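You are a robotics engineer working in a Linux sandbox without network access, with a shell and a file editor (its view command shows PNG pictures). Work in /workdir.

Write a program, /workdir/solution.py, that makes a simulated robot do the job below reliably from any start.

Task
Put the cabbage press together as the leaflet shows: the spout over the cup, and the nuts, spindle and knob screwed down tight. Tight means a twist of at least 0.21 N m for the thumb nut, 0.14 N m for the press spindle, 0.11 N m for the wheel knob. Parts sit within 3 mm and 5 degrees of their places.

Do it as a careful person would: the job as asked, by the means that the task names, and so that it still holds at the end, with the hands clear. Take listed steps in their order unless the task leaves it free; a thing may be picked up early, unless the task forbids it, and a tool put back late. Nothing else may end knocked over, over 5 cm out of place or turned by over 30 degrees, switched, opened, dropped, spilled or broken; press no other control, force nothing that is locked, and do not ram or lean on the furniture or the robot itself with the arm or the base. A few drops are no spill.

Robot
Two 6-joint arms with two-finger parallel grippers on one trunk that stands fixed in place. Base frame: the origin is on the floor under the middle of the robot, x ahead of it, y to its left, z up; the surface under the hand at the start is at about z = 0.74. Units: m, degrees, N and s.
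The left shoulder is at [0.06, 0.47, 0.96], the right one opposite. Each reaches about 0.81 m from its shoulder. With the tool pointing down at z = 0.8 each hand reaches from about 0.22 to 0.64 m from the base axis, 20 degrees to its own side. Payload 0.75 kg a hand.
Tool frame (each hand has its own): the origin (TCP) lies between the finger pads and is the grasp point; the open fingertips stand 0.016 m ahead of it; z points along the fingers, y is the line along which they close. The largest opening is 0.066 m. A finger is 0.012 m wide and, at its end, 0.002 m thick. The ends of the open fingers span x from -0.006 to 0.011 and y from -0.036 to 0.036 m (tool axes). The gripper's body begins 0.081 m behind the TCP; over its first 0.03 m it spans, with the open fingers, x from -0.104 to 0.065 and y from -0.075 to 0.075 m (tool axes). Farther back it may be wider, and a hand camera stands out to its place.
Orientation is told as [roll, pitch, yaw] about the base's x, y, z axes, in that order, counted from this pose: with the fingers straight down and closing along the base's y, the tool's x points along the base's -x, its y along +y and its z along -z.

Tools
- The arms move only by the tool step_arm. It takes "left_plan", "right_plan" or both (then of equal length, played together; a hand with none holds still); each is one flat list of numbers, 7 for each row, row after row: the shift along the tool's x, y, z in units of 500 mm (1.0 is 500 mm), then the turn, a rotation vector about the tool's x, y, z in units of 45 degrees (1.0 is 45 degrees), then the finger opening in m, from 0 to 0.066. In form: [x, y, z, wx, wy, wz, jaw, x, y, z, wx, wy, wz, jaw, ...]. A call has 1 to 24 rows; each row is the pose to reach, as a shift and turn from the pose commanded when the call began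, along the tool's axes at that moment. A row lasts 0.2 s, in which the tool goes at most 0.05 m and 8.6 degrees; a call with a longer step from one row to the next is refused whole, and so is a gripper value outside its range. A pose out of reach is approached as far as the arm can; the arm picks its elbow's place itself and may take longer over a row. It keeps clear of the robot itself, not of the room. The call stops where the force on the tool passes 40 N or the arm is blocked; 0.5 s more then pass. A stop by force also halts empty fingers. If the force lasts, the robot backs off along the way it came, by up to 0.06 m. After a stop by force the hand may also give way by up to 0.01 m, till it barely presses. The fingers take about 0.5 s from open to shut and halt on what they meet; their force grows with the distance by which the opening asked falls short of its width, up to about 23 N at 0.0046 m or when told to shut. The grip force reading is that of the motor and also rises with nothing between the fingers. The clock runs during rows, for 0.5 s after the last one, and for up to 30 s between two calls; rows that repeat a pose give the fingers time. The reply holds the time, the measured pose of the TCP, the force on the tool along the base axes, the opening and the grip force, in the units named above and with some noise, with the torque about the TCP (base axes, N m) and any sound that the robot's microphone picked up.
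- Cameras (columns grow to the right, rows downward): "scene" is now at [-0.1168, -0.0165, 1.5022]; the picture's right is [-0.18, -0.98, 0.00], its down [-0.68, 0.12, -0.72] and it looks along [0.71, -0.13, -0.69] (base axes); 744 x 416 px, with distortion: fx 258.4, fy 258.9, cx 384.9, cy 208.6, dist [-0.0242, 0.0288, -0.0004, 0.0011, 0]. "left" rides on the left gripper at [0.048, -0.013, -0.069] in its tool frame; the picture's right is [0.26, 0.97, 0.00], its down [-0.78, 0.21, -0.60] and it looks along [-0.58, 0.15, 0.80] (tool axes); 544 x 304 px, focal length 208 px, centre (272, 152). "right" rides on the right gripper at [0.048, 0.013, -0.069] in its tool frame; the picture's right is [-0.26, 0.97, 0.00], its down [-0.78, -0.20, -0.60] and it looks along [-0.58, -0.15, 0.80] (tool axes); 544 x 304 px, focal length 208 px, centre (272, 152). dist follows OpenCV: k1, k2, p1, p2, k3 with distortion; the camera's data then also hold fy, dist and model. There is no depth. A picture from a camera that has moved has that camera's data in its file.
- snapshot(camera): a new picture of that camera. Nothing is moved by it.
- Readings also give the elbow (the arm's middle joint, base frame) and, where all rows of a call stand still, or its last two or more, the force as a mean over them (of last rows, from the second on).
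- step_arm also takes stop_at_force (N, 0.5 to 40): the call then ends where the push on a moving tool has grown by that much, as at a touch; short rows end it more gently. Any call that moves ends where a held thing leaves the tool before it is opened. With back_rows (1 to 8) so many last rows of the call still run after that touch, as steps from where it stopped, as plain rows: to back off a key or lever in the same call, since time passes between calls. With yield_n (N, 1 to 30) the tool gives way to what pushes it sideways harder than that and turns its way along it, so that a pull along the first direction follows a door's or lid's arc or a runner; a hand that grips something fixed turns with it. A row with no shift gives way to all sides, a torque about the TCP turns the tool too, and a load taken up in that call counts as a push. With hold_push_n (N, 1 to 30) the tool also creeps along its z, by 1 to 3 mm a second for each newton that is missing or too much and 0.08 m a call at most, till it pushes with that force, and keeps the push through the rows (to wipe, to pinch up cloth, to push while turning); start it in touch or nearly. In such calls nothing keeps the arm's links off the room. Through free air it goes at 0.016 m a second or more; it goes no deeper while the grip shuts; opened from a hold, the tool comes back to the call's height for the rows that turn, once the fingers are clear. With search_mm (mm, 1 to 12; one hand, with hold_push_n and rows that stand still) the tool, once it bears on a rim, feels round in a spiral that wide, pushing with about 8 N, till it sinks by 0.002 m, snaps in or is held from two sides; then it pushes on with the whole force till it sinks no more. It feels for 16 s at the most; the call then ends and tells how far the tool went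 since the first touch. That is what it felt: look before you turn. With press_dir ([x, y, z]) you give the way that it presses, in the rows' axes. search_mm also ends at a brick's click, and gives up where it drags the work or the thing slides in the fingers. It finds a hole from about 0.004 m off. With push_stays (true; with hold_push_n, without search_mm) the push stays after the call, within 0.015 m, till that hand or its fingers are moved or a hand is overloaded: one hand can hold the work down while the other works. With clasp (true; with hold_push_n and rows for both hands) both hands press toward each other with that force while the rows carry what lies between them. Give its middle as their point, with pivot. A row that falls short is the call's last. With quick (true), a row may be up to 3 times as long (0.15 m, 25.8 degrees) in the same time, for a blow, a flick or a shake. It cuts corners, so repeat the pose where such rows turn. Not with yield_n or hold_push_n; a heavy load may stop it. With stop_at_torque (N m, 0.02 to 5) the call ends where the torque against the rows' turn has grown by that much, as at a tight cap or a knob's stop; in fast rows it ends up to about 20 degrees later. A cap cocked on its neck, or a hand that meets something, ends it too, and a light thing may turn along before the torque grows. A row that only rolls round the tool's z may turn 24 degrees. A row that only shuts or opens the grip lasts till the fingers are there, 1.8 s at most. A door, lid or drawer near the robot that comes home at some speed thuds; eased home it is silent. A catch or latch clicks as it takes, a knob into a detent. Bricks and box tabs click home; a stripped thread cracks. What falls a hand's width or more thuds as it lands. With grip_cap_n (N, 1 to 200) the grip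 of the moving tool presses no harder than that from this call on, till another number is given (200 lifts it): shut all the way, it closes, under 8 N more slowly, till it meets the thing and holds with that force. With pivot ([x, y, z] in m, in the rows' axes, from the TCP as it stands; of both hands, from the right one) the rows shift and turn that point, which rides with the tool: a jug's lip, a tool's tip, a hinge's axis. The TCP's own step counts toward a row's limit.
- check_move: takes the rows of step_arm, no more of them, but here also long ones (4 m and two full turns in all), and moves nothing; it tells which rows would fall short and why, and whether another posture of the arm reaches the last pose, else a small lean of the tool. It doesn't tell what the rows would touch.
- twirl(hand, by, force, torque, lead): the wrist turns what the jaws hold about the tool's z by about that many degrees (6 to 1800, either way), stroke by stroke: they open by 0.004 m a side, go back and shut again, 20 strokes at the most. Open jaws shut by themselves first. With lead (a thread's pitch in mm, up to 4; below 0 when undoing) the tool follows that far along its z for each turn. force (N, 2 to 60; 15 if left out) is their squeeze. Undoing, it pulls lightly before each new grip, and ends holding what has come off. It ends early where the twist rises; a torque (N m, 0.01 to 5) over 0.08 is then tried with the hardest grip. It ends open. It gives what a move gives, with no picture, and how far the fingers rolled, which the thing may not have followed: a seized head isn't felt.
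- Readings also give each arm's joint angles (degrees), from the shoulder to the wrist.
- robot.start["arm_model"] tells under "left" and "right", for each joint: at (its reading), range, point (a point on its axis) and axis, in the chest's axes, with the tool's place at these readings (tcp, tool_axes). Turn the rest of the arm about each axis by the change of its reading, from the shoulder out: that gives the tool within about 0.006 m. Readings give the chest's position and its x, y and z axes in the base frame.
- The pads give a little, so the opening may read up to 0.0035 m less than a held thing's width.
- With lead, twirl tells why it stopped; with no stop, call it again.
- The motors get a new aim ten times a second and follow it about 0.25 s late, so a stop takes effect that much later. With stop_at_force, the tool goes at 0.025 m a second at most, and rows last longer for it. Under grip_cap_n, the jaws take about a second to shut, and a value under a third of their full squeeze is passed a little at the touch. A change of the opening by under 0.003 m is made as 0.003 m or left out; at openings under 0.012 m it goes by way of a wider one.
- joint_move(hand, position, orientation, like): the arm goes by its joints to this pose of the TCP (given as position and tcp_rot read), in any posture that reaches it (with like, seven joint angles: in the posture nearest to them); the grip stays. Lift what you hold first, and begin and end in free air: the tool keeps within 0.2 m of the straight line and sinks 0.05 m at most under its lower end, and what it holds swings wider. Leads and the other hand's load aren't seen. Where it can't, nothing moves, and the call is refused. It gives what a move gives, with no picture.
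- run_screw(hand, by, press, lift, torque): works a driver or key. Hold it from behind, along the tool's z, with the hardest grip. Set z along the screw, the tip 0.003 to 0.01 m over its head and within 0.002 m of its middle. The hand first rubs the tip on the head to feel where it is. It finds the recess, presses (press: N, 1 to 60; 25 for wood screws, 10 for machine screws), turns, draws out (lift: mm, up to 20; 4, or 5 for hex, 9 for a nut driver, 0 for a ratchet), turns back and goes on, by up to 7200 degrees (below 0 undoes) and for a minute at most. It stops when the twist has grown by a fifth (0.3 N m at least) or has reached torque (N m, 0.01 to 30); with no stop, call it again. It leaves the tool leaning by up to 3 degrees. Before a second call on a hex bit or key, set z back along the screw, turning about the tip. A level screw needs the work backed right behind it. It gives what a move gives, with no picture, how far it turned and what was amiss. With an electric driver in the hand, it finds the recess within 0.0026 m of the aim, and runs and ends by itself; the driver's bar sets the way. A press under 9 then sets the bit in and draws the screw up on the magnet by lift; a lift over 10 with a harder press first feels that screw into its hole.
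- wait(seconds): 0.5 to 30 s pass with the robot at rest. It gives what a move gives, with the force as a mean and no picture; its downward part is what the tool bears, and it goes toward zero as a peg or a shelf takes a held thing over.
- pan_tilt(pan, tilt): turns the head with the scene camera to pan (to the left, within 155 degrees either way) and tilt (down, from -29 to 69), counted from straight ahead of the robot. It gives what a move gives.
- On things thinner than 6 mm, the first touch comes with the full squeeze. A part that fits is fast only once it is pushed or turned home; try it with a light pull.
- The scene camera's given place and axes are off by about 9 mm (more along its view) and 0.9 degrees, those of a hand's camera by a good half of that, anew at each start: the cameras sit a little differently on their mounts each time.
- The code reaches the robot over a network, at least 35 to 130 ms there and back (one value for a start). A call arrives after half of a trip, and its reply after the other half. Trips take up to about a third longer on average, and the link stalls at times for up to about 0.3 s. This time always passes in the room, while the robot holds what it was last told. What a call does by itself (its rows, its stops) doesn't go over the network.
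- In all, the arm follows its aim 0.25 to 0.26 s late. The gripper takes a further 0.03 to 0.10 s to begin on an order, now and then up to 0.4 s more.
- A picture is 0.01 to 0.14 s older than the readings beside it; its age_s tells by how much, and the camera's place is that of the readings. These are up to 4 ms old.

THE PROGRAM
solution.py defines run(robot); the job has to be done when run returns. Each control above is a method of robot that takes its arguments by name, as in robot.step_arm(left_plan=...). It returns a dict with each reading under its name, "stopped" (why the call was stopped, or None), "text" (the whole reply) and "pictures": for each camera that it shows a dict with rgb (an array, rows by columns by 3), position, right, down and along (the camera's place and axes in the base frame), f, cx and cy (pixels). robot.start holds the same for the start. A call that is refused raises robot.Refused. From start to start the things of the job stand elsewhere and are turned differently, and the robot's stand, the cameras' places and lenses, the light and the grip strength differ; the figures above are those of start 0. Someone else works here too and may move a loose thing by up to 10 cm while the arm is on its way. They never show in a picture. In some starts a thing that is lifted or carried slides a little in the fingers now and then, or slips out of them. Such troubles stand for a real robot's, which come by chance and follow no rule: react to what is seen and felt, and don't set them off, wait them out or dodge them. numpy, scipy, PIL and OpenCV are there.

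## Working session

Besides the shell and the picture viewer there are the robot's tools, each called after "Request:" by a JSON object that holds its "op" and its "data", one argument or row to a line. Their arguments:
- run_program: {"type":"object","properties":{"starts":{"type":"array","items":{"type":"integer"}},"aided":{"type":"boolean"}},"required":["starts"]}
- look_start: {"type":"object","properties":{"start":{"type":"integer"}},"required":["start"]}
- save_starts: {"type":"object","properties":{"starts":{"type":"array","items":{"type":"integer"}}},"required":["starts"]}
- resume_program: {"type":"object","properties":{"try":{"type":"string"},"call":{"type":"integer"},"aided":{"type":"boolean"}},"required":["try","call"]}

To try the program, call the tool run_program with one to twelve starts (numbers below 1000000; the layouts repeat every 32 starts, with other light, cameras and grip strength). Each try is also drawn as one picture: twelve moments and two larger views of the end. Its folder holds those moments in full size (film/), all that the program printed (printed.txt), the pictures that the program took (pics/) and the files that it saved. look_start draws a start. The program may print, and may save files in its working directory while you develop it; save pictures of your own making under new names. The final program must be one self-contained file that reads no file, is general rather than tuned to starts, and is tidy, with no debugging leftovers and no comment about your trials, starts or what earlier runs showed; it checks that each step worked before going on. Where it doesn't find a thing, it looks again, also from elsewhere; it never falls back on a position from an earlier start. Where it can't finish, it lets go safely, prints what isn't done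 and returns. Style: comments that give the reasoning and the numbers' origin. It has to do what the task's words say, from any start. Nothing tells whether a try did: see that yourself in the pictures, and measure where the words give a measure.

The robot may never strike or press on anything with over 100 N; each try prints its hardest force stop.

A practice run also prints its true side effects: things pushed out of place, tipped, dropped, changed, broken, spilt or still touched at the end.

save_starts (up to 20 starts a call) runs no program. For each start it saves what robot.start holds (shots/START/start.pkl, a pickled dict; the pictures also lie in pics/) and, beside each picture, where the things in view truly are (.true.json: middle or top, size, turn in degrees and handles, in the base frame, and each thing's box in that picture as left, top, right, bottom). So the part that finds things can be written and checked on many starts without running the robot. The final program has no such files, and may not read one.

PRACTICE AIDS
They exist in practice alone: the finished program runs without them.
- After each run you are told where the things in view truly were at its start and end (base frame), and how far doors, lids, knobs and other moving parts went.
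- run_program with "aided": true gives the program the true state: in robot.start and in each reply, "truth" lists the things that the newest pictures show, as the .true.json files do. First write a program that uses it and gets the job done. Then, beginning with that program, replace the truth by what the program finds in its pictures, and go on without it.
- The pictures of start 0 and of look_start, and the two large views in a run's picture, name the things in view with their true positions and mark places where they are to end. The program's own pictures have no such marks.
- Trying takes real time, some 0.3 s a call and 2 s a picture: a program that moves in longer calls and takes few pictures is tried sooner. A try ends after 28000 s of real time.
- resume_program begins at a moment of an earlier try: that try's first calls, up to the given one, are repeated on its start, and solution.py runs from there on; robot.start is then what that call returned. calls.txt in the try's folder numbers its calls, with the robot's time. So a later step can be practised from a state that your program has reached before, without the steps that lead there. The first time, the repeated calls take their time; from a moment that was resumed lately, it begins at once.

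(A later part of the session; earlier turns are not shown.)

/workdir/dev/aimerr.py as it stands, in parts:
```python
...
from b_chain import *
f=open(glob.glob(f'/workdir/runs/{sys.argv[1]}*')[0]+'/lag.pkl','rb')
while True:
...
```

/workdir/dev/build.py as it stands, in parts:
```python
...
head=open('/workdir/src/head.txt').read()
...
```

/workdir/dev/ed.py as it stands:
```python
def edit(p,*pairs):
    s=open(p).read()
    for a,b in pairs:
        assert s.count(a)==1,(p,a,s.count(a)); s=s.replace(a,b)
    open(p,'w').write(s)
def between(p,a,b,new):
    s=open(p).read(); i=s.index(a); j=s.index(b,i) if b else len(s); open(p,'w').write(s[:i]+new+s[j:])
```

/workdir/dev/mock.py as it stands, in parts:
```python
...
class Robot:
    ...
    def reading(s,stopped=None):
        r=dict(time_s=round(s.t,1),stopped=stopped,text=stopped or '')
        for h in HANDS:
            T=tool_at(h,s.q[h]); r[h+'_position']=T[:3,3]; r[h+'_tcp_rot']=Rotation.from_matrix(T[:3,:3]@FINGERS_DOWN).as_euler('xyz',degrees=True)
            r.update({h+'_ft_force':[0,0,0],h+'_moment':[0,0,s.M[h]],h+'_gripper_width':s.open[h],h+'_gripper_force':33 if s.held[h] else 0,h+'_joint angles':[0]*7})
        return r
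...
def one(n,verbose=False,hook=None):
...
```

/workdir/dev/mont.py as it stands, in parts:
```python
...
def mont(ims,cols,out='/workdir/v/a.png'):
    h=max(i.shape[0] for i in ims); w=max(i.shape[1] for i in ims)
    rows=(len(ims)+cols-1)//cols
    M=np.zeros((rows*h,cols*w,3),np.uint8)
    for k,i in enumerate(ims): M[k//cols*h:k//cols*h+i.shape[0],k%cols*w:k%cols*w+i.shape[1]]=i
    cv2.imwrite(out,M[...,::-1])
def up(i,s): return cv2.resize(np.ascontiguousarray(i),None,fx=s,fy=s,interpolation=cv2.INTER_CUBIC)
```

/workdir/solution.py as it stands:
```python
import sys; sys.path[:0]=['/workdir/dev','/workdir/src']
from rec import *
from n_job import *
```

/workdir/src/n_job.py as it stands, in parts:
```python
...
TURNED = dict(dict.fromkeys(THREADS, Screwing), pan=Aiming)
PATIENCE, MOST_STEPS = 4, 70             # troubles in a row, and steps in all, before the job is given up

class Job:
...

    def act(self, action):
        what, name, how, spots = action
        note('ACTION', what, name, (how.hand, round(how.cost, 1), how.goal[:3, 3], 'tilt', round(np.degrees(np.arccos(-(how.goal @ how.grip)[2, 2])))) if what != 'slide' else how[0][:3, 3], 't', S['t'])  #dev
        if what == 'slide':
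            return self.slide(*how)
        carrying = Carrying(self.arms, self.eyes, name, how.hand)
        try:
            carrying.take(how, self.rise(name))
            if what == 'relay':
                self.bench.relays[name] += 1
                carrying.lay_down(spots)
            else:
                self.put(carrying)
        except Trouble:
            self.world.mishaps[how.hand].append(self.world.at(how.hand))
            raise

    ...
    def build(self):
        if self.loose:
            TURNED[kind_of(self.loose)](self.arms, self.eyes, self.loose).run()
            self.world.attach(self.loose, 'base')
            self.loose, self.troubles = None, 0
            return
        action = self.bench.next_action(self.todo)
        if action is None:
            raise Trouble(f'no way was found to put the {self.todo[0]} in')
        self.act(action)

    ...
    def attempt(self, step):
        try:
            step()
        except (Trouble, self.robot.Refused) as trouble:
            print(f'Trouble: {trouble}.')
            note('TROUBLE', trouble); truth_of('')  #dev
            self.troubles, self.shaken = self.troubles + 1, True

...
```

```bash
cd /workdir/dev; export OMP_NUM_THREADS=1 OPENBLAS_NUM_THREADS=1; cat > /tmp/e.py <<'EOF'
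from ed import *
edit('../src/n_job.py',
("""    def act(self, action):
        what, name, how, spots = action
""","""    def tell(self, news):
        print(f"{self.arms.reading['time_s']:.0f} s: {news}.")

    def act(self, action):
        what, name, how, spots = action
        self.tell(DOING[what].format(name))
"""),
("""PATIENCE, MOST_STEPS""","""DOING = dict(put='putting the {} in', relay='laying the {} aside', slide='sliding the {}')
PATIENCE, MOST_STEPS"""),
("""        if self.loose:
            TURNED""","""        if self.loose:
            self.tell(f'turning the {self.loose} home')
            TURNED"""),
("""            print(f'Trouble: {trouble}.')""","""            self.tell(f'trouble: {trouble}')"""))
open('../src/head.txt','w').write('''"""Put the cabbage press together.

The parts are found by fitting their known shapes to the cameras' pictures; one Kalman filter keeps
their poses together with the errors of the arms and of the cameras' mounts. They go in in the leaflet's
order, each under the eyes of the hands' cameras, and each is checked on its seat before the next one.
Where the screws are out of an upright hand's reach, both hands slide the press nearer, and back at the end.
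After any trouble the hands are freed, what has moved is looked for again, and the step is planned anew.
"""
''')
EOF
python3 -c "import sys; sys.path.insert(0,'.'); exec(open('/tmp/e.py').read())"; cat build.py; python3 build.py; cd ..; wc solution.py; head -30 solution.py; grep -n "note\b\|note(\|note_\|truth\|#dev\|checkpoint\|pickle" solution.py; python3 -m pyflakes solution.py 2>&1 | head; sed -n 1,200p dev/mock.py | grep -n "import\|run(" 
```

```text
"""build.py [-d]: src -> solution.py (self-contained; -d keeps the dev logging)"""
import sys,glob,re
dev='-d' in sys.argv; out=[]
for f in sorted(glob.glob('/workdir/src/[a-n]*.py'),key=lambda f:(f.split('/')[-1][0],f.split('/')[-1].split('_')[0])):
    L=[l for l in open(f).read().split('\n') if not re.match(r'from [a-n]\d?_\w+ import \*',l) and (dev or not l.endswith('#dev'))]
    out.append('\n'.join(L).strip('\n'))
head=open('/workdir/src/head.txt').read()
if dev: head+="import sys; sys.path[:0]=['/workdir/dev']\n"
txt=head+'\n\n\n'.join(out)+'\n'
open(next((a for a in sys.argv[1:] if a[0]!='-'),'/workdir/solution.py'),'w').write(txt); print(len(txt.split('\n')),'lines')
2947 lines
  2946  20880 165330 solution.py
"""Put the cabbage press together.

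The parts are found by fitting their known shapes to the cameras' pictures; one Kalman filter keeps
their poses together with the errors of the arms and of the cameras' mounts. They go in in the leaflet's
order, each under the eyes of the hands' cameras, and each is checked on its seat before the next one.
Where the screws are out of an upright hand's reach, both hands slide the press nearer, and back at the end.
After any trouble the hands are freed, what has moved is looked for again, and the step is planned anew.
"""
from collections import namedtuple
from copy import copy, deepcopy
from itertools import islice

import cv2
import numpy as np
from scipy.ndimage import map_coordinates
from scipy.optimize import linprog
from scipy.spatial import cKDTree
from scipy.spatial.transform import Rotation

# ----------------------------------------------------------------------------
# Geometry. Lengths are in m, a pose is a 4 x 4 matrix in the robot's base frame.
# ----------------------------------------------------------------------------

MM = 0.001
DEG = np.pi / 180
EX, EY, EZ = np.eye(3)
TABLE = 0.74                             # height of the work surface, from the task


def unit(v):
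744:        """A part that has fallen or may have rolled looks much the same in other poses: note them as its rivals."""
python3.13: No module named pyflakes
2:import sys; sys.path[:0]=['/workdir/dev','/workdir/src']
3:from rec import *
4:import n_job,i_eyes,m_search
5:from n_job import *
6:import dry,lay,traceback,json
132:    try: j.run(); end='done' if len(R.on)==12 else 'INCOMPLETE'
```

```bash
cd /workdir; cat > dev/lint.py <<'EOF'
import ast,builtins,dis,types,sys,re
src=open('/workdir/solution.py').read(); g={}; exec(compile(src,'solution.py','exec'),g)
def walk(c):
    yield c
    for k in c.co_consts:
        if isinstance(k,types.CodeType): yield from walk(k)
for c in walk(compile(src,'solution.py','exec')):
    for i in dis.get_instructions(c):
        if i.opname=='LOAD_GLOBAL' and i.argval not in g and not hasattr(builtins,i.argval): print('undefined',i.argval,c.co_name,c.co_firstlineno)
t=ast.parse(src)
names=[n.name for n in ast.walk(t) if isinstance(n,(ast.FunctionDef,ast.ClassDef))]+[k for k in g if k.isupper()]
for n in sorted(set(names)):
    if len(re.findall(r'\b'+re.escape(n)+r'\b',src))<2 and not n.startswith('__'): print('unused',n)
top=[n.name for n in t.body if isinstance(n,(ast.FunctionDef,ast.ClassDef))]
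print('dups',{n for n in top if top.count(n)>1}, 'longest line',max(map(len,src.split('\n'))))
EOF
python3 dev/lint.py; cp -r src bak/c16b_src; cp solution.py bak/clean_c16b.py
```

```text
dups set() longest line 150
```

Request:
{"op": "run_program", "data": {
  "starts": [276,272]
}}

```text
start 276: the program ran to its end; ended at 1439 s after 838 calls; force stops 0; side effects: none; picture: runs/066_start276/film.png
truly, at the start (base frame, m): juice cup middle [0.321, 0.139, 0.753], turned 14.0 degrees; juice pan middle [0.443, 0.359, 0.755], turned -86.0 degrees; slatted press basket middle [0.71, 0.367, 0.771], turned -60.0 degrees; press plunger middle [0.333, -0.095, 0.772], turned -173.0 degrees; column sleeve middle [0.611, -0.092, 0.812], turned -91.0 degrees; column sleeve middle [0.61, -0.147, 0.812], turned -91.0 degrees; cross beam middle [0.491, -0.141, 0.748], turned -89.0 degrees; hand wheel middle [0.359, -0.21, 0.747], turned 4.0 degrees; thumb nut middle [0.296, 0.357, 0.747], turned 12.0 degrees; thumb nut middle [0.317, 0.063, 0.747], turned -80.0 degrees; press spindle middle [0.413, -0.062, 0.754], turned -86.0 degrees; wheel knob middle [0.572, 0.477, 0.751], turned 111.0 degrees; press base middle [0.469, 0.11, 0.823], turned -90.0 degrees; peg board middle [0.61, -0.152, 0.758], turned -91.0 degrees
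truly, at the end (base frame, m): juice cup middle [0.403, 0.111, 0.767], turned 52.0 degrees; juice pan middle [0.472, 0.112, 0.795], turned -90.0 degrees; slatted press basket middle [0.483, 0.112, 0.821], turned -44.0 degrees; press plunger middle [0.484, 0.112, 0.827], turned -142.0 degrees; column sleeve middle [0.48, 0.198, 0.814], turned -115.0 degrees; column sleeve middle [0.483, 0.027, 0.814], turned -66.0 degrees; cross beam middle [0.482, 0.113, 0.883], turned -89.0 degrees; hand wheel middle [0.481, 0.113, 0.924], turned -120.0 degrees; thumb nut middle [0.48, 0.198, 0.898], turned -87.0 degrees; thumb nut middle [0.484, 0.028, 0.898], turned 10.0 degrees; press spindle middle [0.482, 0.113, 0.902], turned -164.0 degrees; wheel knob middle [0.482, 0.113, 0.942], turned 6.0 degrees; purple pot lid middle [0.397, 0.655, 0.755], turned -90.0 degrees; blue pot lid middle [0.31, 0.705, 0.755], turned -90.0 degrees; yellow dip pot middle [0.485, 0.655, 0.762], turned -90.0 degrees
316 s: putting the cup in.
348 s: putting the pan in.
386 s: turning the pan home.
392 s: putting the basket in.
422 s: putting the plunger in.
450 s: laying the spindle aside.
480 s: laying the nut right aside.
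512 s: sliding the base.
543 s: putting the sleeve right in.
591 s: putting the sleeve left in.
666 s: putting the beam in.
729 s: putting the nut left in.
758 s: turning the nut left home.
869 s: putting the nut right in.
915 s: turning the nut right home.
1019 s: putting the spindle in.
1064 s: turning the spindle home.
1159 s: putting the wheel in.
1197 s: putting the knob in.
1235 s: turning the knob home.
1350 s: sliding the base.
1382 s: sliding the base.
All parts are in and screwed down.

start 272: the program ran to its end; ended at 1283 s after 577 calls; force stops 0; side effects: none; picture: runs/066_start272/film.png
truly, at the start (base frame, m): juice cup middle [0.328, 0.093, 0.753], turned -81.0 degrees; juice pan middle [0.382, 0.231, 0.755], turned -106.0 degrees; slatted press basket middle [0.561, 0.264, 0.771], turned -9.0 degrees; press plunger middle [0.352, -0.192, 0.772], turned -92.0 degrees; column sleeve middle [0.587, -0.193, 0.812], turned -84.0 degrees; column sleeve middle [0.593, -0.247, 0.812], turned -84.0 degrees; cross beam middle [0.448, -0.245, 0.748], turned -86.0 degrees; hand wheel middle [0.321, -0.309, 0.747], turned 11.0 degrees; thumb nut middle [0.272, -0.064, 0.747], turned -3.0 degrees; thumb nut middle [0.51, -0.164, 0.747], turned 22.0 degrees; press spindle middle [0.337, -0.065, 0.753], turned 163.0 degrees; wheel knob middle [0.333, 0.365, 0.751], turned -98.0 degrees; press base middle [0.469, 0.01, 0.823], turned -90.0 degrees; peg board middle [0.593, -0.252, 0.758], turned -84.0 degrees; press leaflet middle [0.737, 0.075, 0.873], turned -90.0 degrees
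truly, at the end (base frame, m): juice cup middle [0.405, 0.009, 0.767], turned 173.0 degrees; juice pan middle [0.474, 0.007, 0.795], turned -91.0 degrees; slatted press basket middle [0.483, 0.008, 0.821], turned 32.0 degrees; press plunger middle [0.482, 0.009, 0.827], turned -155.0 degrees; column sleeve middle [0.483, -0.078, 0.814], turned -76.0 degrees; column sleeve middle [0.593, -0.247, 0.812], turned -84.0 degrees; cross beam middle [0.448, -0.245, 0.748], turned -86.0 degrees; hand wheel middle [0.321, -0.309, 0.747], turned 11.0 degrees; thumb nut middle [0.272, -0.064, 0.747], turned -3.0 degrees; thumb nut middle [0.51, -0.164, 0.747], turned 22.0 degrees; press spindle middle [0.523, -0.309, 0.754], turned 46.0 degrees; wheel knob middle [0.333, 0.365, 0.751], turned -98.0 degrees; purple pot lid middle [0.397, 0.555, 0.755], turned -90.0 degrees; blue pot lid middle [0.31, 0.605, 0.755], turned -90.0 degrees; yellow dip pot middle [0.485, 0.555, 0.762], turned -90.0 degrees; red pot lid middle [0.397, 0.64, 0.755], turned -90.0 degrees
144 s: putting the cup in.
203 s: laying the spindle aside.
253 s: sliding the base.
307 s: putting the pan in.
336 s: trouble: the pan is not where it was.
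645 s: trouble: not found: the pan.
805 s: putting the pan in.
884 s: turning the pan home.
901 s: putting the basket in.
934 s: putting the plunger in.
974 s: putting the sleeve right in.
1013 s: putting the sleeve left in.
1024 s: trouble: the sleeve left is not where it was.
1074 s: sliding the base.
1114 s: sliding the base.
1142 s: sliding the base.
1170 s: trouble: no way was found to put the sleeve left in.
1192 s: trouble: no way was found to put the sleeve left in.
1204 s: trouble: no way was found to put the sleeve left in.
1214 s: trouble: no way was found to put the sleeve left in.
1226 s: trouble: no way was found to put the sleeve left in.
1237 s: sliding the base.
Not done: the sleeve left is not in; the beam is not in; the nut left is not in; the nut right is not in; the spindle is not in; the wheel is not in; the knob is not in.
```

View /workdir/runs/066_start272/film.png

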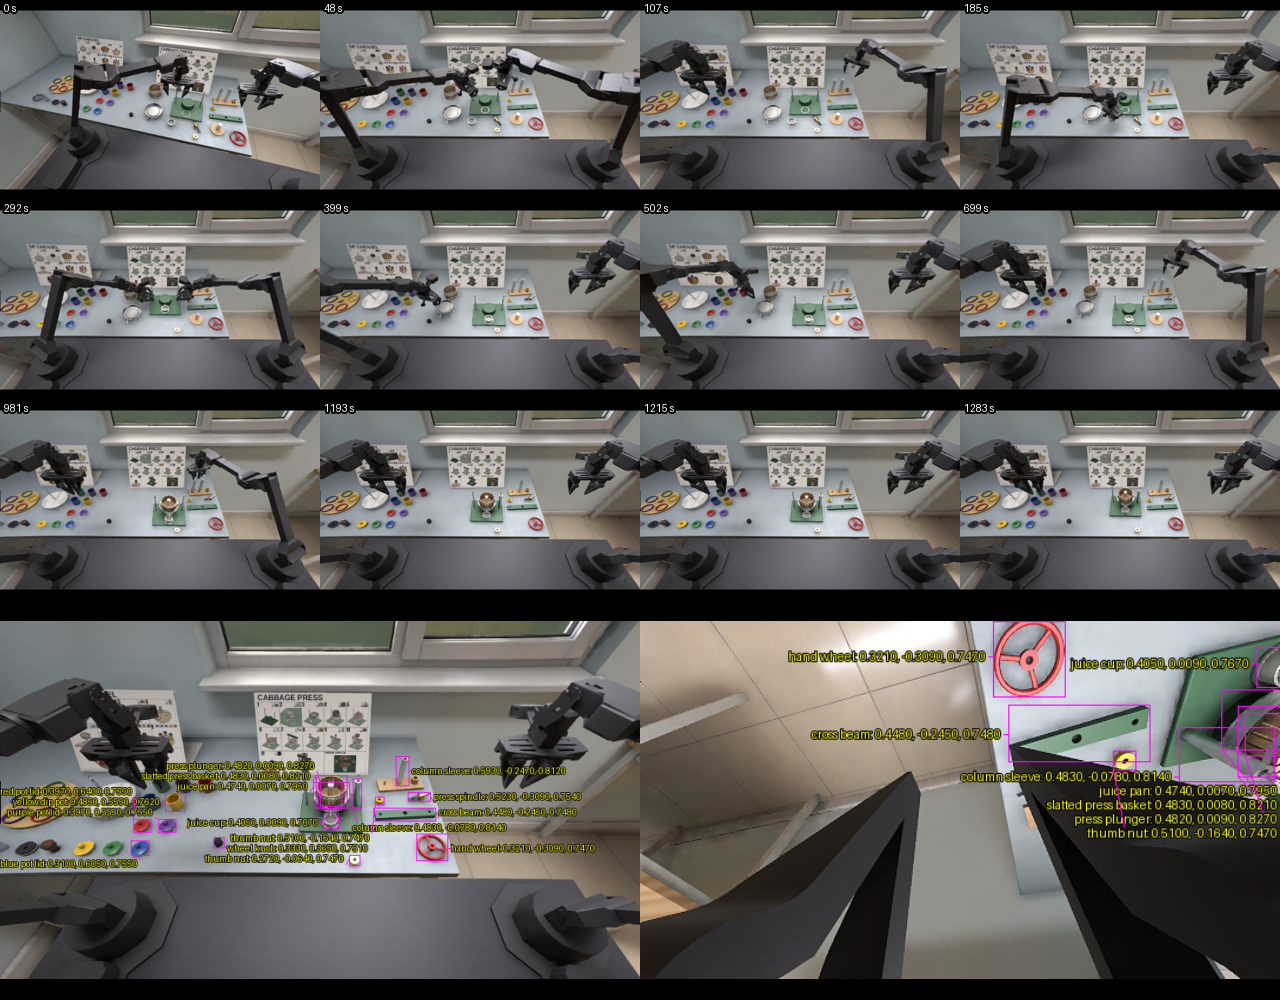

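```bash
cd /workdir/runs/066_start272; awk '($2>300 && $2<400) || ($2>1005 && $2<1080)' calls.txt | grep snapshot | tr '\n' ';'; ls pics | grep png | wc -l; cat /workdir/dev/mont.py
```

```text
124 306.9 s snapshot;125 308.2 s snapshot;127 336.2 s snapshot;138 358.6 s snapshot;140 362.1 s snapshot;142 365.8 s snapshot;144 370.1 s snapshot;146 372.0 s snapshot;148 378.9 s snapshot;150 385.0 s snapshot;152 389.9 s snapshot;154 393.3 s snapshot;156 397.7 s snapshot;158 399.5 s snapshot;434 1009.0 s snapshot;435 1009.8 s snapshot;439 1013.2 s snapshot;440 1013.5 s snapshot;443 1023.9 s snapshot;452 1037.4 s snapshot;454 1040.0 s snapshot;456 1046.2 s snapshot;458 1052.7 s snapshot;460 1060.2 s snapshot;462 1064.9 s snapshot;465 1073.8 s snapshot;214
import sys,pickle,cv2,numpy as np
def snaps(run):
    L=pickle.load(open(f'/workdir/runs/{run}/log.pkl','rb'))
    return [(w,r['pictures'][w[1]],r) for w,r,c in L if w[0]=='snap']
def mont(ims,cols,out='/workdir/v/a.png'):
    h=max(i.shape[0] for i in ims); w=max(i.shape[1] for i in ims)
    rows=(len(ims)+cols-1)//cols
    M=np.zeros((rows*h,cols*w,3),np.uint8)
    for k,i in enumerate(ims): M[k//cols*h:k//cols*h+i.shape[0],k%cols*w:k%cols*w+i.shape[1]]=i
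    cv2.imwrite(out,M[...,::-1])
def up(i,s): return cv2.resize(np.ascontiguousarray(i),None,fx=s,fy=s,interpolation=cv2.INTER_CUBIC)
```

```bash
cd /workdir/runs; for d in 066_start272 066_start276; do ls -l --time-style=+%H:%M:%S $d | awk '{print $6,$7}' | tr '\n' ' '; echo; ls -l --time-style=+%H:%M:%S $d/pics/*.png | awk '{print $6,$7}' | sort | awk 'NR%25==1' | sed 's/066.*pics.//' | tr '\n' ' '; echo; done; uptime; cd 066_start272; python3 - <<'EOF'
import sys,glob; sys.path[:0]=['/workdir/dev']
from mont import *
ims=[]
for n in (127,140,142,144,443,452,454,456):
    f=glob.glob(f'pics/{n:03d}_*.png')[0]; im=up(cv2.imread(f)[...,::-1],1.5); cv2.putText(im,f,(4,16),0,.55,(255,255,0),2); ims.append(im[:456,:816])
mont(ims,2)
EOF
```

```text
  00:00:00 calls.txt 04:56:28 film 00:00:00 film.png 04:55:23 pics 04:55:35 printed.txt 04:17:57 solution.py 
00:00:00 000_left.png 00:00:00 066_left.png 00:00:00 164_left.png 00:00:00 218_left.png 00:00:00 278_left.png 00:00:00 344_right.png 00:00:00 392_right.png 00:00:00 463_right.png 00:00:00 547_right.png 
  00:00:00 calls.txt 05:07:11 film 00:00:00 film.png 05:05:49 pics 05:05:59 printed.txt 04:17:56 solution.py 
00:00:00 000_left.png 00:00:00 073_right.png 00:00:00 135_left.png 00:00:00 200_left.png 00:00:00 277_right.png 00:00:00 370_right.png 00:00:00 443_left.png 00:00:00 561_left.png 00:00:00 682_left.png 00:00:00 801_left.png 
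 05:07:42 up 19:58,  0 users,  load average: 0.00, 0.02, 0.11Traceback (most recent call last):
  File "<stdin>", line 5, in <module>
IndexError: list index out of range
```

View /workdir/v/a.png

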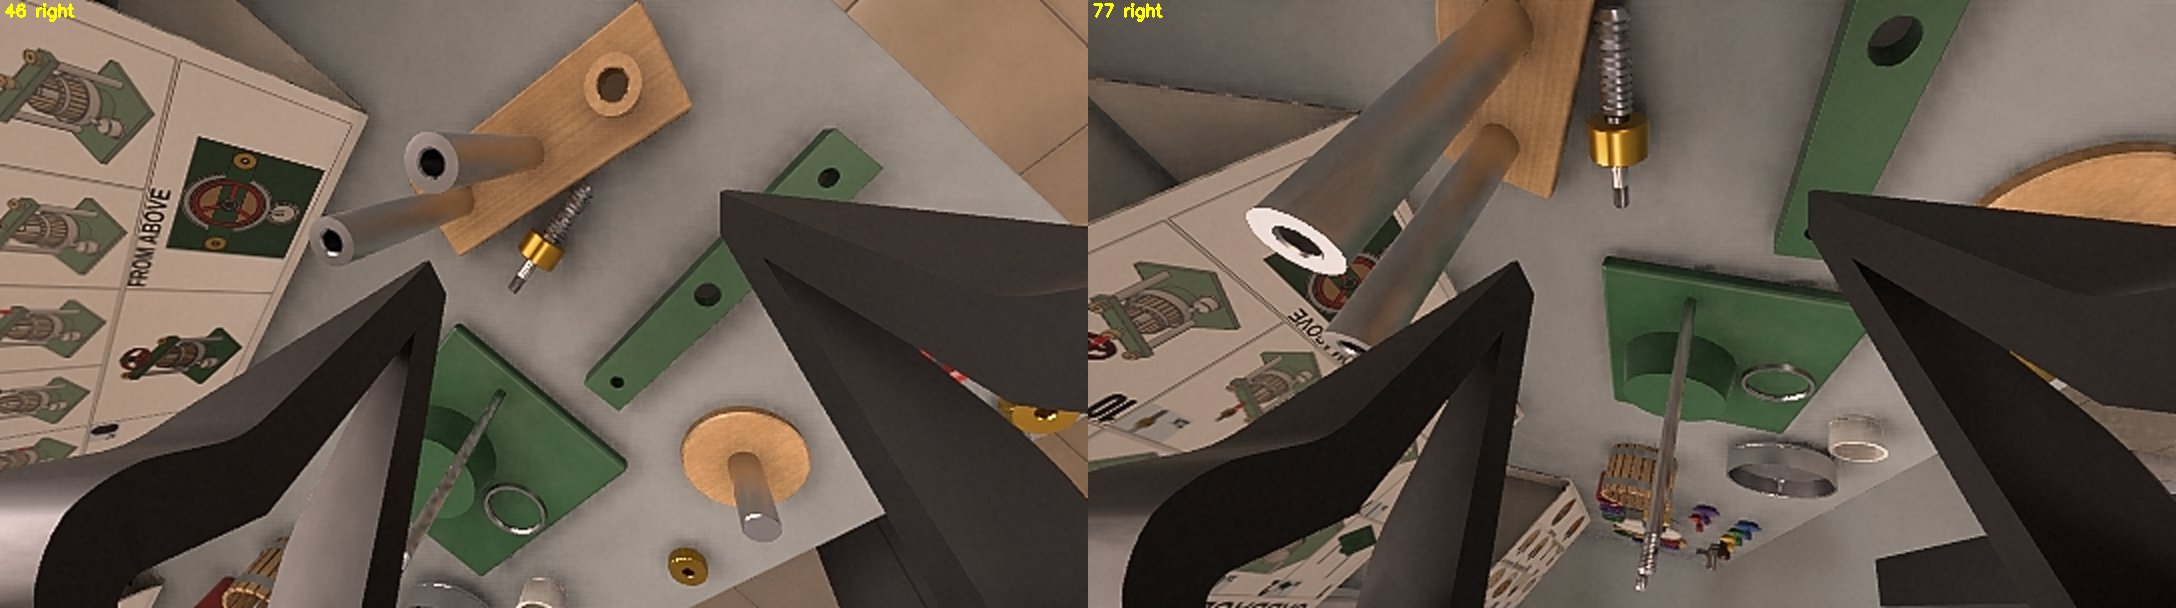

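```bash
cd /workdir/runs; for d in 065_start*; do echo $d $(ls -l --time-style=+%H:%M:%S $d/solution.py $d/printed.txt | awk '{print $6}') $(ls -l --time-style=+%H:%M:%S -tr $d/w | sed -n '2p;$p' | awk '{print $6}') $(wc -l < $d/calls.txt) $(grep -o "cpu=[0-9]*" $d/log.txt | tail -1); done; cd 066_start272; ls pics/*.png | sed 's/pics.//; s/.png//' | tr '\n' ' '
```

```text
065_start240 03:29:18 02:51:39 02:51:55 03:29:05 598 cpu=466
065_start241 03:40:21 02:52:07 02:52:25 03:40:15 898 cpu=263
065_start242 03:39:35 02:52:07 02:52:28 03:39:28 876 cpu=233
065_start243 03:36:01 02:51:40 02:51:56 03:35:52 802 cpu=207
065_start244 03:34:25 02:51:39 02:51:54 03:34:17 779 cpu=239
065_start245 03:34:30 02:52:09 02:52:27 03:34:20 734 cpu=258
065_start246 03:37:57 02:51:40 02:51:54 03:37:49 858 cpu=281
065_start247 04:08:06 02:52:08 02:52:27 04:07:59 1252 cpu=968
000_left 000_right 000_scene 011_scene 015_left 017_left 019_left 020_left 023_left 026_left 028_left 030_left 034_right 036_right 038_right 039_right 044_right 046_right 049_right 051_right 054_right 056_left 059_left 061_right 064_right 066_left 069_left 071_right 074_right 076_right 079_left 081_left 083_left 086_left 091_left 093_left 097_left 101_left 106_right 108_right 110_right 114_right 117_right 124_right 128_left 131_right 145_left 146_right 150_left 162_scene 164_left 166_left 168_left 170_left 173_left 175_left 177_left 179_left 181_left 184_left 186_left 188_left 190_left 192_left 195_left 197_left 199_left 201_left 203_left 206_left 208_left 210_left 212_left 214_left 216_left 218_left 221_left 223_left 226_left 228_left 230_left 232_left 235_left 237_left 239_left 241_left 243_left 245_left 249_right 251_left 253_left 255_left 258_left 262_left 265_left 267_left 269_left 272_left 274_left 276_left 278_left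 281_left 283_right 285_right 288_right 290_right 292_right 294_right 304_scene 306_right 309_right 311_left 313_left 315_left 317_left 320_left 322_left 324_right 327_right 329_right 331_left 333_right 336_right 338_right 341_right 344_right 346_left 349_left 351_left 353_left 356_left 360_left 361_right 363_left 364_right 368_left 369_right 371_left 372_right 373_left 374_right 377_left 378_right 380_left 381_right 382_left 383_right 385_left 386_right 391_left 392_right 397_right 399_left 401_left 403_left 406_left 408_left 410_left 413_left 418_left 421_right 424_right 426_right 429_right 432_right 434_right 438_right 442_right 446_right 448_right 451_right 454_right 457_right 460_right 461_left 463_right 464_left 468_right 469_left 475_right 476_left 480_right 481_left 484_left 494_scene 496_left 498_left 500_left 502_left 504_left 507_left 511_left 513_right 525_left 526_right 528_left 530_right 541_left 542_right 545_left 547_right 559_left 560_right 569_scene 576_scene 583_scene 590_scene 597_scene 600_left 603_right 614_left 615_right 617_left 619_right 
```

```bash
cd /workdir/runs/066_start272; cat > /workdir/dev/pics.py <<'EOF'
"""pics.py RUN N... : the raw pictures of a try, by their numbers in pics/"""
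import sys,glob; sys.path[:0]=['/workdir/dev']
from mont import *
d=sorted(glob.glob(f'/workdir/runs/{sys.argv[1]}*'))[0]; ims=[]
for n in sys.argv[2:]:
    f=glob.glob(f'{d}/pics/{int(n):03d}_*.png')[0]; im=up(cv2.imread(f)[...,::-1],1.5); cv2.putText(im,f.split('/')[-1],(4,16),0,.55,(255,255,0),2); ims.append(im[:456,:816])
mont(ims,2)
EOF
python3 /workdir/dev/pics.py 066_start272 150 164 166 168 484 496 498 500
```

```text
(no output)
```

View /workdir/v/a.png

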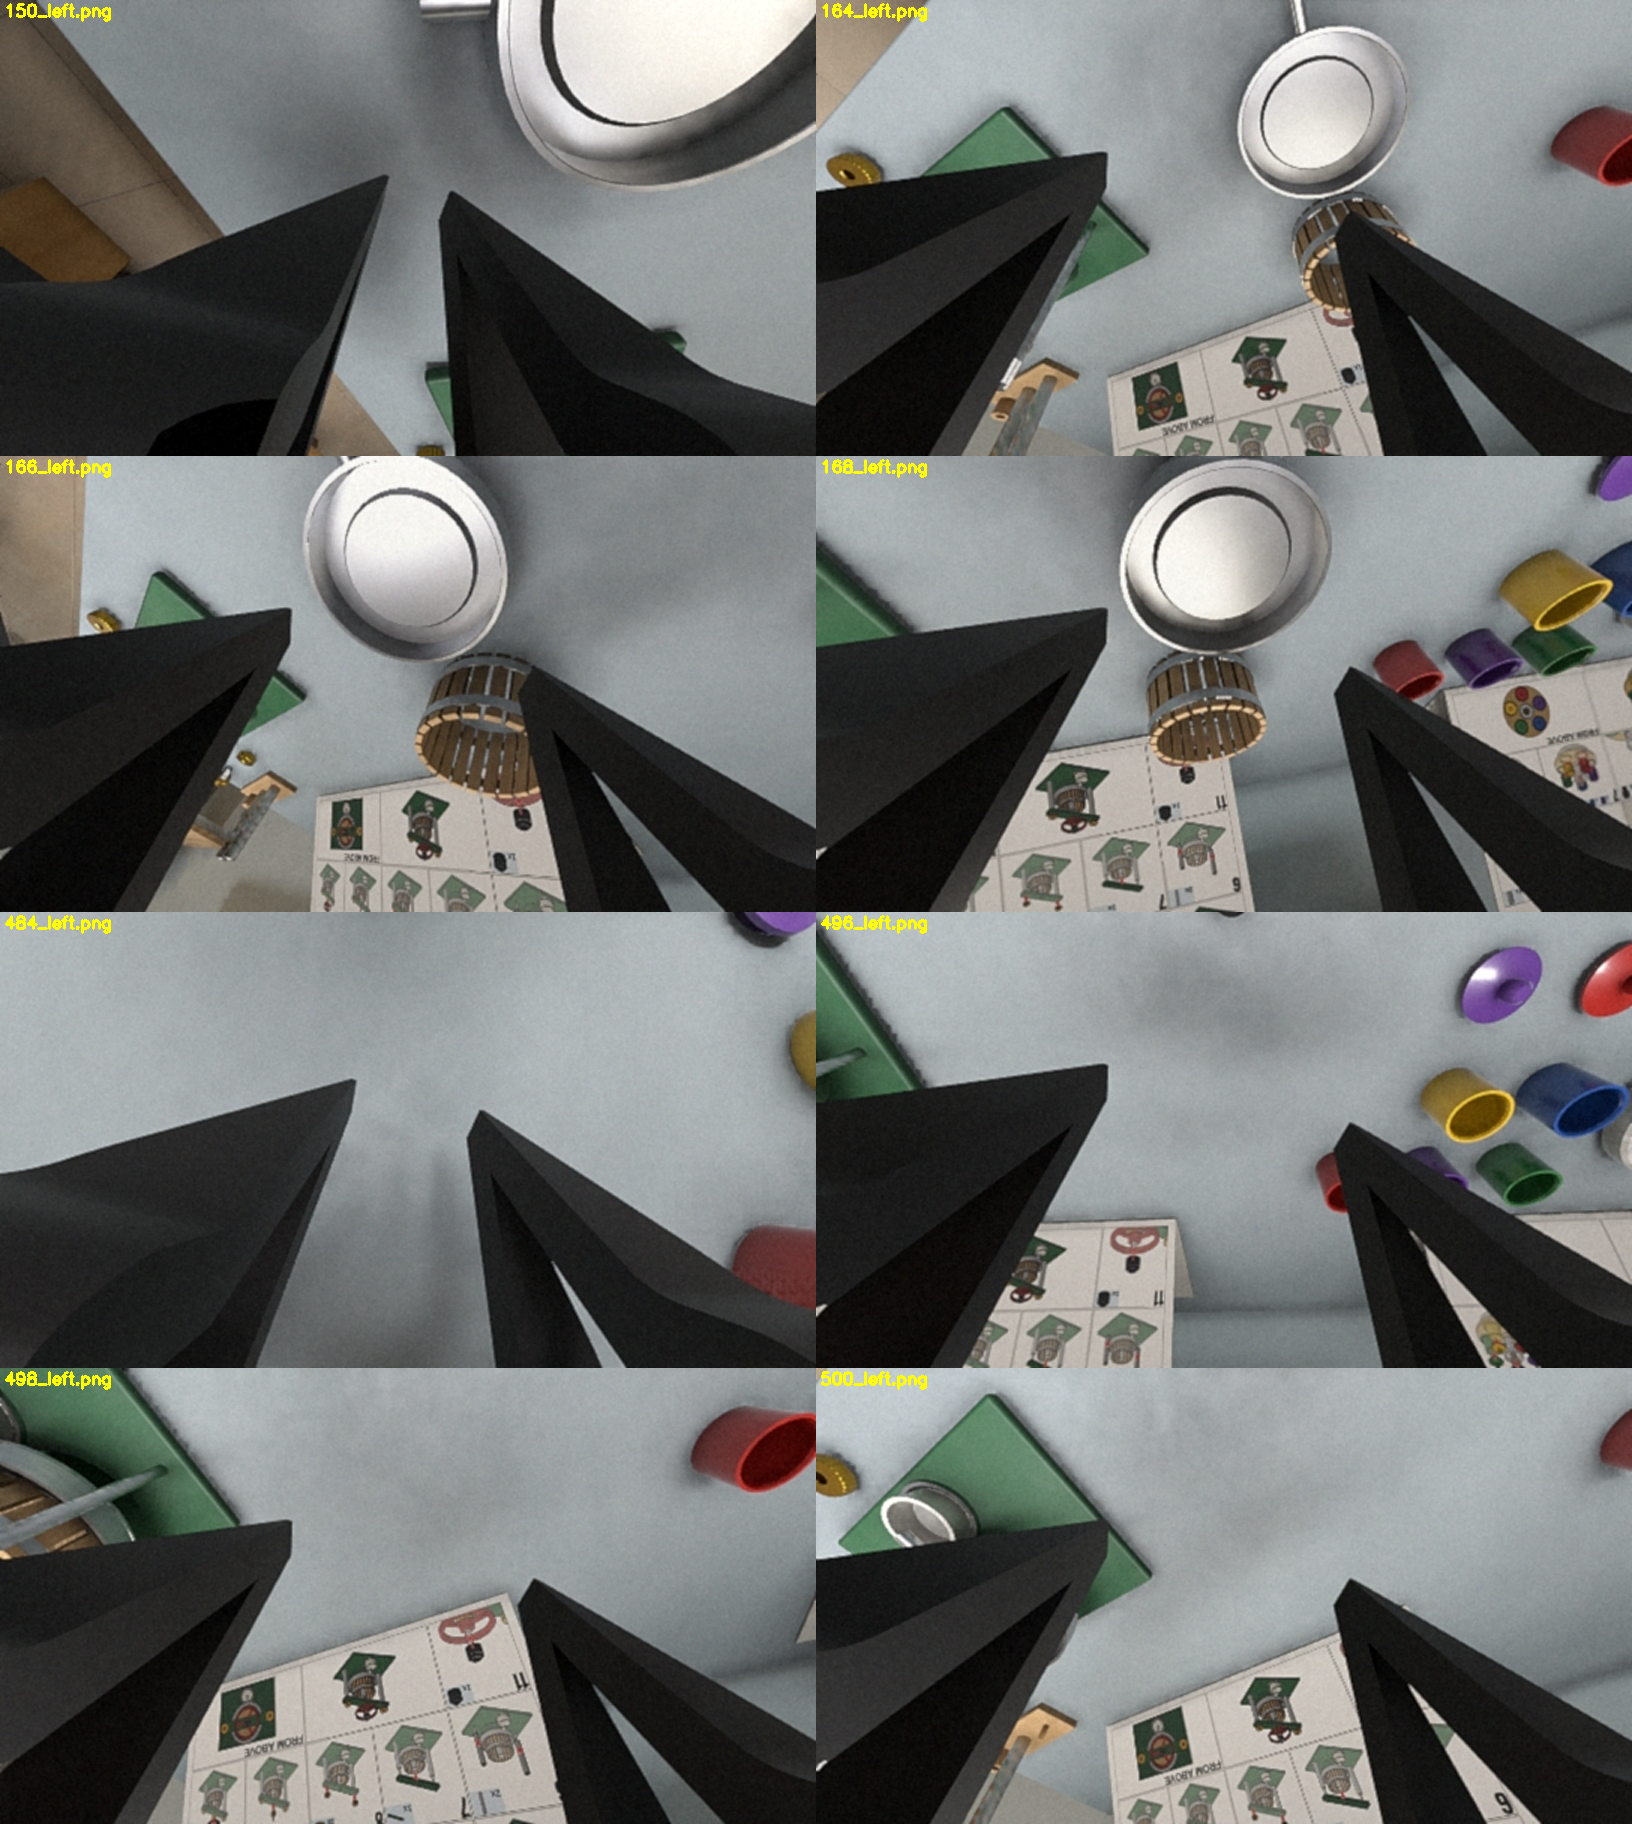

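```bash
cd /workdir; cat src/e_world.py; sed -n 45,64p src/i_eyes.py; sed -n 93,131p src/i_eyes.py; ls shots | tr '\n' ' ' | cut -c1-400
```

```text
from d_shapes import *

# ----------------------------------------------------------------------------
# What is known: one Kalman filter over the arms' errors, the cameras' mounts and the parts.
# ----------------------------------------------------------------------------

# The tool lies some mm and some degrees off its reading; nearly all of that is a fixed
# offset of each joint. The rest, the slop, changes over about a hand's breadth of travel.
SLOP, SLOP_TRAVEL = doubt(0.6, 0.2), 0.15
MODEL_ERROR = doubt(0.15, 0.25)          # no picture places a part better than its shape is known
Guess = namedtuple('Guess', 'cov step', defaults=[np.zeros((6, 6)), np.zeros(6)])        # of how a part has moved unseen


class World:
    """A tree of frames. Each has a pose in its parent's frame and six rows of the covariance."""

    def __init__(self, start):
        self.poses, self.parents, self.rows, self.cov = {}, {}, {}, np.zeros((0, 0))
        self.joints, self.offsets, self.slop, self.opening = {}, {}, {}, {}
        self.lost, self.random = set(), np.random.default_rng(0)       # lost: parts whose place is not known
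        self.rivals = {}                 # other ways in which a part may lie: (pose in its frame, by how many edges that fits better)
        self.mishaps = {hand: [] for hand in HANDS}                    # tool poses at which something went wrong
        for hand in HANDS:
            tool = read_pose(start, hand)
            self.joints[hand], self.offsets[hand], self.slop[hand] = joints_for(hand, tool)[0], np.zeros(6), np.zeros(6)
            back = np.linalg.inv(jacobian(hand, np.array([0, 20, 70, 0, 90, 0]) * DEG))
            self.reserve(hand + ' offsets', back @ doubt(4, 3) @ back.T + np.eye(6) * (0.4 * DEG) ** 2)
            self.reserve(hand, SLOP)
            self.add(hand + ' camera', inverse(tool) @ Picture(start['pictures'][hand]).told, doubt(4.5, 0.5), hand)
        self.update(start)

    def reserve(self, name, cov):
        if name not in self.rows:
            self.rows[name] = slice(len(self.cov), len(self.cov) + 6)
            self.cov = np.pad(self.cov, (0, 6))
        rows = self.rows[name]
        self.cov[rows], self.cov[:, rows] = 0, 0
        self.cov[rows, rows] = cov

    def add(self, name, T, cov, parent=None):
        self.reserve(name, cov)
        self.poses[name], self.parents[name], self.rivals[name] = T, parent, []

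    def forget(self, name):
        self.poses.pop(name, None)
        self.lost.discard(name)

    def swap(self, one, other):
        for table in (self.poses, self.parents, self.rows, self.rivals):
            table[one], table[other] = table[other], table[one]

    def update(self, reading):
        """Follow the arms' readings."""
        for hand in HANDS:
            tool, rows = read_pose(reading, hand), self.rows[hand]
            step = step_between(tool_at(hand, self.joints[hand]), tool)
            kept = np.exp(-(size(step[:3]) + 0.1 * size(step[3:])) / SLOP_TRAVEL)
            self.slop[hand] *= kept
            self.cov[rows] *= kept
            self.cov[:, rows] *= kept
            self.cov[rows, rows] += (1 - kept ** 2) * SLOP
            self.joints[hand], self.opening[hand] = joints_for(hand, tool)[0], reading[hand + '_gripper_width']

    def posture(self, hand):
        return self.joints[hand] + self.offsets[hand]

    def at(self, name):
        """The best guess of a frame's true pose."""
        if name in HANDS:
            return nudged(tool_at(name, self.posture(name)), self.slop[name])
        return np.eye(4) if name is None else self.at(self.parents[name]) @ self.poses[name]

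    def leverage(self, name):
        """How a frame is nudged by each of the filter's unknowns."""
        J = np.zeros((6, len(self.cov)))
        if name in HANDS:
            J[:, self.rows[name + ' offsets']], J[:, self.rows[name]] = jacobian(name, self.posture(name)), np.eye(6)
        elif name is not None:
            above = self.at(self.parents[name])
            J = passed_on(above, self.at(name)) @ self.leverage(self.parents[name])
            J[:, self.rows[name]] += both(above[:3, :3])
        return J

    def relative(self, name, other):
        """The same, as seen from another frame."""
        return self.leverage(name) - passed_on(self.at(other), self.at(name)) @ self.leverage(other)

    def spread(self, name, other=None):
        J = self.relative(name, other)
        return J @ self.cov @ J.T

    def attach(self, name, parent):
        """From now on the part rides with that parent."""
        change = np.eye(len(self.cov))
        change[self.rows[name]] = both(self.at(parent)[:3, :3].T) @ self.relative(name, parent)
        self.cov = change @ self.cov @ change.T
        self.poses[name], self.parents[name], self.rivals[name] = inverse(self.at(parent)) @ self.at(name), parent, []

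    def drop(self, name):
        self.attach(name, None)
        self.lost.add(name)

    def loosen(self, name, cov, step=np.zeros(6)):
        """The part has moved by about that step; both are in the base frame's axes."""
        inner = both(self.at(self.parents[name])[:3, :3].T)
        self.cov[self.rows[name], self.rows[name]] += inner @ cov @ inner.T
        self.poses[name] = nudged(self.poses[name], inner @ step)

    def recast(self, name, T):
        """Take a loose part to lie at pose T instead; its rivals stay where they are."""
        before = self.at(name)
        self.loosen(name, doubt(1.5, 2), step_between(before, T))
        self.rivals[name] = [(inverse(T) @ before @ S, lead) for S, lead in self.rivals[name]]

    def suspect(self, name):
        """A part that has fallen or may have rolled looks much the same in other poses: note them as its rivals."""
        T, kind, ways = self.at(name), kind_of(name), []
        if kind == 'spindle' and lean_of(T) > 20 * DEG:
            ways = [end_for_end(T, COLLAR)]
        elif kind in SQUAT:
            shift = middle_of(name, T) - middle_of(name, lying(kind, lean_of(T) / DEG))
            ways = [lying(kind, lean) for lean in SQUAT[kind]] + [lying(kind, ON_SIDE[kind], yaw) for yaw in range(0, 360, 30)]
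            ways = [shifted(way, shift) for way in ways if way[:3, 2] @ T[:3, 2] < np.cos(20 * DEG)]
        self.rivals[name] = [(inverse(T) @ way, 0.0) for way in ways]

    def absorb(self, J, weight, pull):
        """Take in a measurement of J @ unknowns, given by its weight matrix and weighted value."""
        gain = self.cov @ J.T @ np.linalg.inv(np.eye(len(J)) + weight @ J @ self.cov @ J.T)
        change = gain @ pull
        self.cov -= gain @ weight @ J @ self.cov
        self.cov = (self.cov + self.cov.T) / 2
        for hand in HANDS:
            self.offsets[hand] += change[self.rows[hand + ' offsets']]
            self.slop[hand] += change[self.rows[hand]]
        for name, T in self.poses.items():
            self.poses[name] = nudged(T, change[self.rows[name]])

    def assume(self, name, other, T, ways, deviations):
        """Contact tells that the part lies at pose T, seen from other, along the given nudges."""
        ways, weight = np.atleast_2d(ways), np.diag(np.asarray(deviations, float) ** -2)
        self.absorb(ways @ self.relative(name, other), weight, weight @ ways @ step_between(self.at(name), T))

    def play(self, name, shift, tilt, spin=0):
        """The covariance of a held part's slide in the fingers; the deviations are in the tool's axes, but spin is about the vertical."""
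        pads = self.at(self.parents[name]) @ pose(0.008 * EZ)
        M, R = passed_on(pads, self.at(name)), both(pads[:3, :3])
        return M @ (R @ doubt(np.array(shift), np.array(tilt)) @ R.T + doubt(0, spin * EZ)) @ M.T

    def guesses(self, name):
        """How a part may have moved unseen: a held one slides down or swings, a standing one is pushed or rolls."""
        if self.parents[name] in HANDS:
            swing = 6 if kind_of(name) in BY_WALL else 0.5
            cov = self.play(name, (3, 0.5, 3), (swing, 6, swing / 2)) + doubt(3 * EZ, 0)
            return [Guess(cov, -drop * MM * np.eye(6)[2]) for drop in (0, 12, 24)]
        askew = lean_of(self.at(name)) > 3 * DEG
        return [Guess(doubt(np.array([5, 5, 2 if askew else 0.3]), np.array([4, 4, 6] if askew else [0.2, 0.2, 4])))]

    def parts(self):
        return [name for name in self.poses if kind_of(name) in SHAPES and not {name, self.parents[name]} & self.lost]

    def held(self, hand):
        return next((name for name in self.parts() if self.parents[name] == hand), None)

    def solids(self, name, T=None):
        """(solid, pose) pairs of a part, or of a hand's fingers."""
        T = self.at(name) if T is None else T
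        if name in HANDS:
            return [(solid, T @ pose(side * EY * self.opening[name] / 2)) for side in FINGERS for solid in FINGERS[side]]
        return [(solid, T @ solid.frame) for solid in SHAPES[kind_of(name)]]

    def scenery(self, eye, name):
        """All else that may hide a thing or lie behind it."""
        pairs = [pair for other in [*self.parts(), *HANDS] if other != name for pair in self.solids(other)]
        for hand in HANDS:
            if self.parents[eye] != hand:
                upper, _, rolled, bent, tool = links(hand, self.posture(hand))
                pairs += [(UPPER, upper @ pose(axes=about(1, np.arctan2(*UPPER_ARM[::2])))), (LOWER_ARM, rolled),
                          (WRIST, bent), *[(block, tool) for block in (RAIL, MOTOR, CAMERA, BRACKET)]]
        return pairs + [(PLATFORM, np.eye(4))]
            if best:
                world.recast(name, fits[best].result())

    def best_fit(self, camera, picture, name):
        """A part may have slid in the fingers or been pushed, so other guesses are tried, too. They must fit clearly better.

        The hand's own camera tells badly how a held part leans, so there a fit that is good stays.
        """
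        world, fit = self.world, Fit(self.world, camera + ' camera', picture, name).run()
        if name in HANDS or world.parents[name] == 'base':
            return fit
        holder = world.parents[name]
        if fit.quality < {None: GOOD_FIT + 0.15, camera: 0.78}.get(holder, np.inf):
            others = [Fit(world, camera + ' camera', picture, name, guess).run() for guess in world.guesses(name)]
            wide = max(others, key=lambda other: other.quality * (other.count > 0.7 * fit.count) - 3 * size(other.guess.step))
            if wide.quality > max(1.15 * fit.quality + 0.03, GOOD_FIT + 0.12 * bool(holder)) and wide.count > max(0.7 * fit.count, 30):
                note_fit(fit, False)  #dev
                return wide
        return fit

        return Room(self.world, hand, other=other, floor=False).gaps(balls) > 2 * MM

    def face(self, hand, point, far, slant, heading=None):
        """Bring a hand's camera to where it sees a point. False if there is no such place."""
        room = Room(self.world, hand, other=self.arms.cloud(OTHER[hand]))
        for T in viewpoints(self.world, hand, point, far, slant, heading)[:400]:
            if room.around(T, self.arms.jaw[hand], self.arms.load(hand)) > 0.025 and self.sees(hand, T, point):
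                self.arms.travel(hand, T)
                return True
        return False

    def spun(self, camera, picture, name, T):
        """A round part's pose with the yaw at which its spout or spokes show best."""
        def support(T):
            solids, first = self.world.solids(name, T), DETAIL[name]
            edges = Edges(picture, self.world.at(camera + ' camera'), solids[first:], solids[:first], 2)
            return edges.support(edges.at, 1) * len(edges) / (len(edges) + 8) if len(edges) else 0
        return max((T @ pose(axes=about(2, yaw * DEG)) for yaw in np.arange(0, 360 if name == 'pan' else 120, 2)), key=support)

    def find_mouth(self, hand):
        """Measure the pan's yaw from the front. The spout's flanks mirror the room, but its mouth is a black spot in a bright ring."""
        world, T = self.world, self.world.at('pan')
        if not self.face(hand, carry(T, MOUTH), 0.15, 55 * DEG, yaw_of(T) + np.pi):
            return False
        picture = self.picture(hand)
        if not [self.fit(hand, picture, name) for name in ('base', 'cup', 'pan')][-1].holds():
            return False
        yaws, lifts = (a.ravel() for a in np.meshgrid(np.arange(-30, 30.1, 0.25) * DEG, np.arange(-1, 2.1, 0.5) * MM))
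        trials, ring = world.at('pan') @ pose(np.outer(lifts, EZ), about(2, yaws)), about(0, np.arange(0, 360, 30) * DEG) @ EY
        spots = np.c_[MOUTH + np.vstack([1.5 * MM * ring, 4.3 * MM * ring]), np.zeros(24)]
        pixels = picture.pixels(moved(inverse(world.at(hand + ' camera')) @ trials, spots)[..., :3])
        light = np.log(picture.sample(pixels).mean(-1) + 0.06)
        contrast = np.percentile(light[:, 12:], 15, axis=1) - light[:, :12].mean(1)
        note('   MOUTH', round(yaws[contrast.argmax()] / DEG, 1), 'contrast', round(contrast.max(), 2), 'second', round(contrast[np.abs(yaws - yaws[contrast.argmax()]) > 5 * DEG].max(), 2), 'from', (carry(inverse(T), world.at(hand + ' camera')[:3, 3]) - MOUTH).round(2))  #dev
        if contrast.max() < 0.25:        # the mouth has 0.3 in a blurred picture and 1 in a sharp one; other spots have about 0.1
            return False
        world.loosen('pan', doubt(0, 30 * EZ))
        world.assume('pan', hand + ' camera', trials[contrast.argmax()], np.eye(6)[5], [0.5 * DEG])
        return True
0 1 10 1000 11 12 13 14 15 16 17 18 19 2 20 21 22 23 24 25 26 27 28 29 3 30 31 32 33 36 4 49 5 56 6 7 8 9 
```

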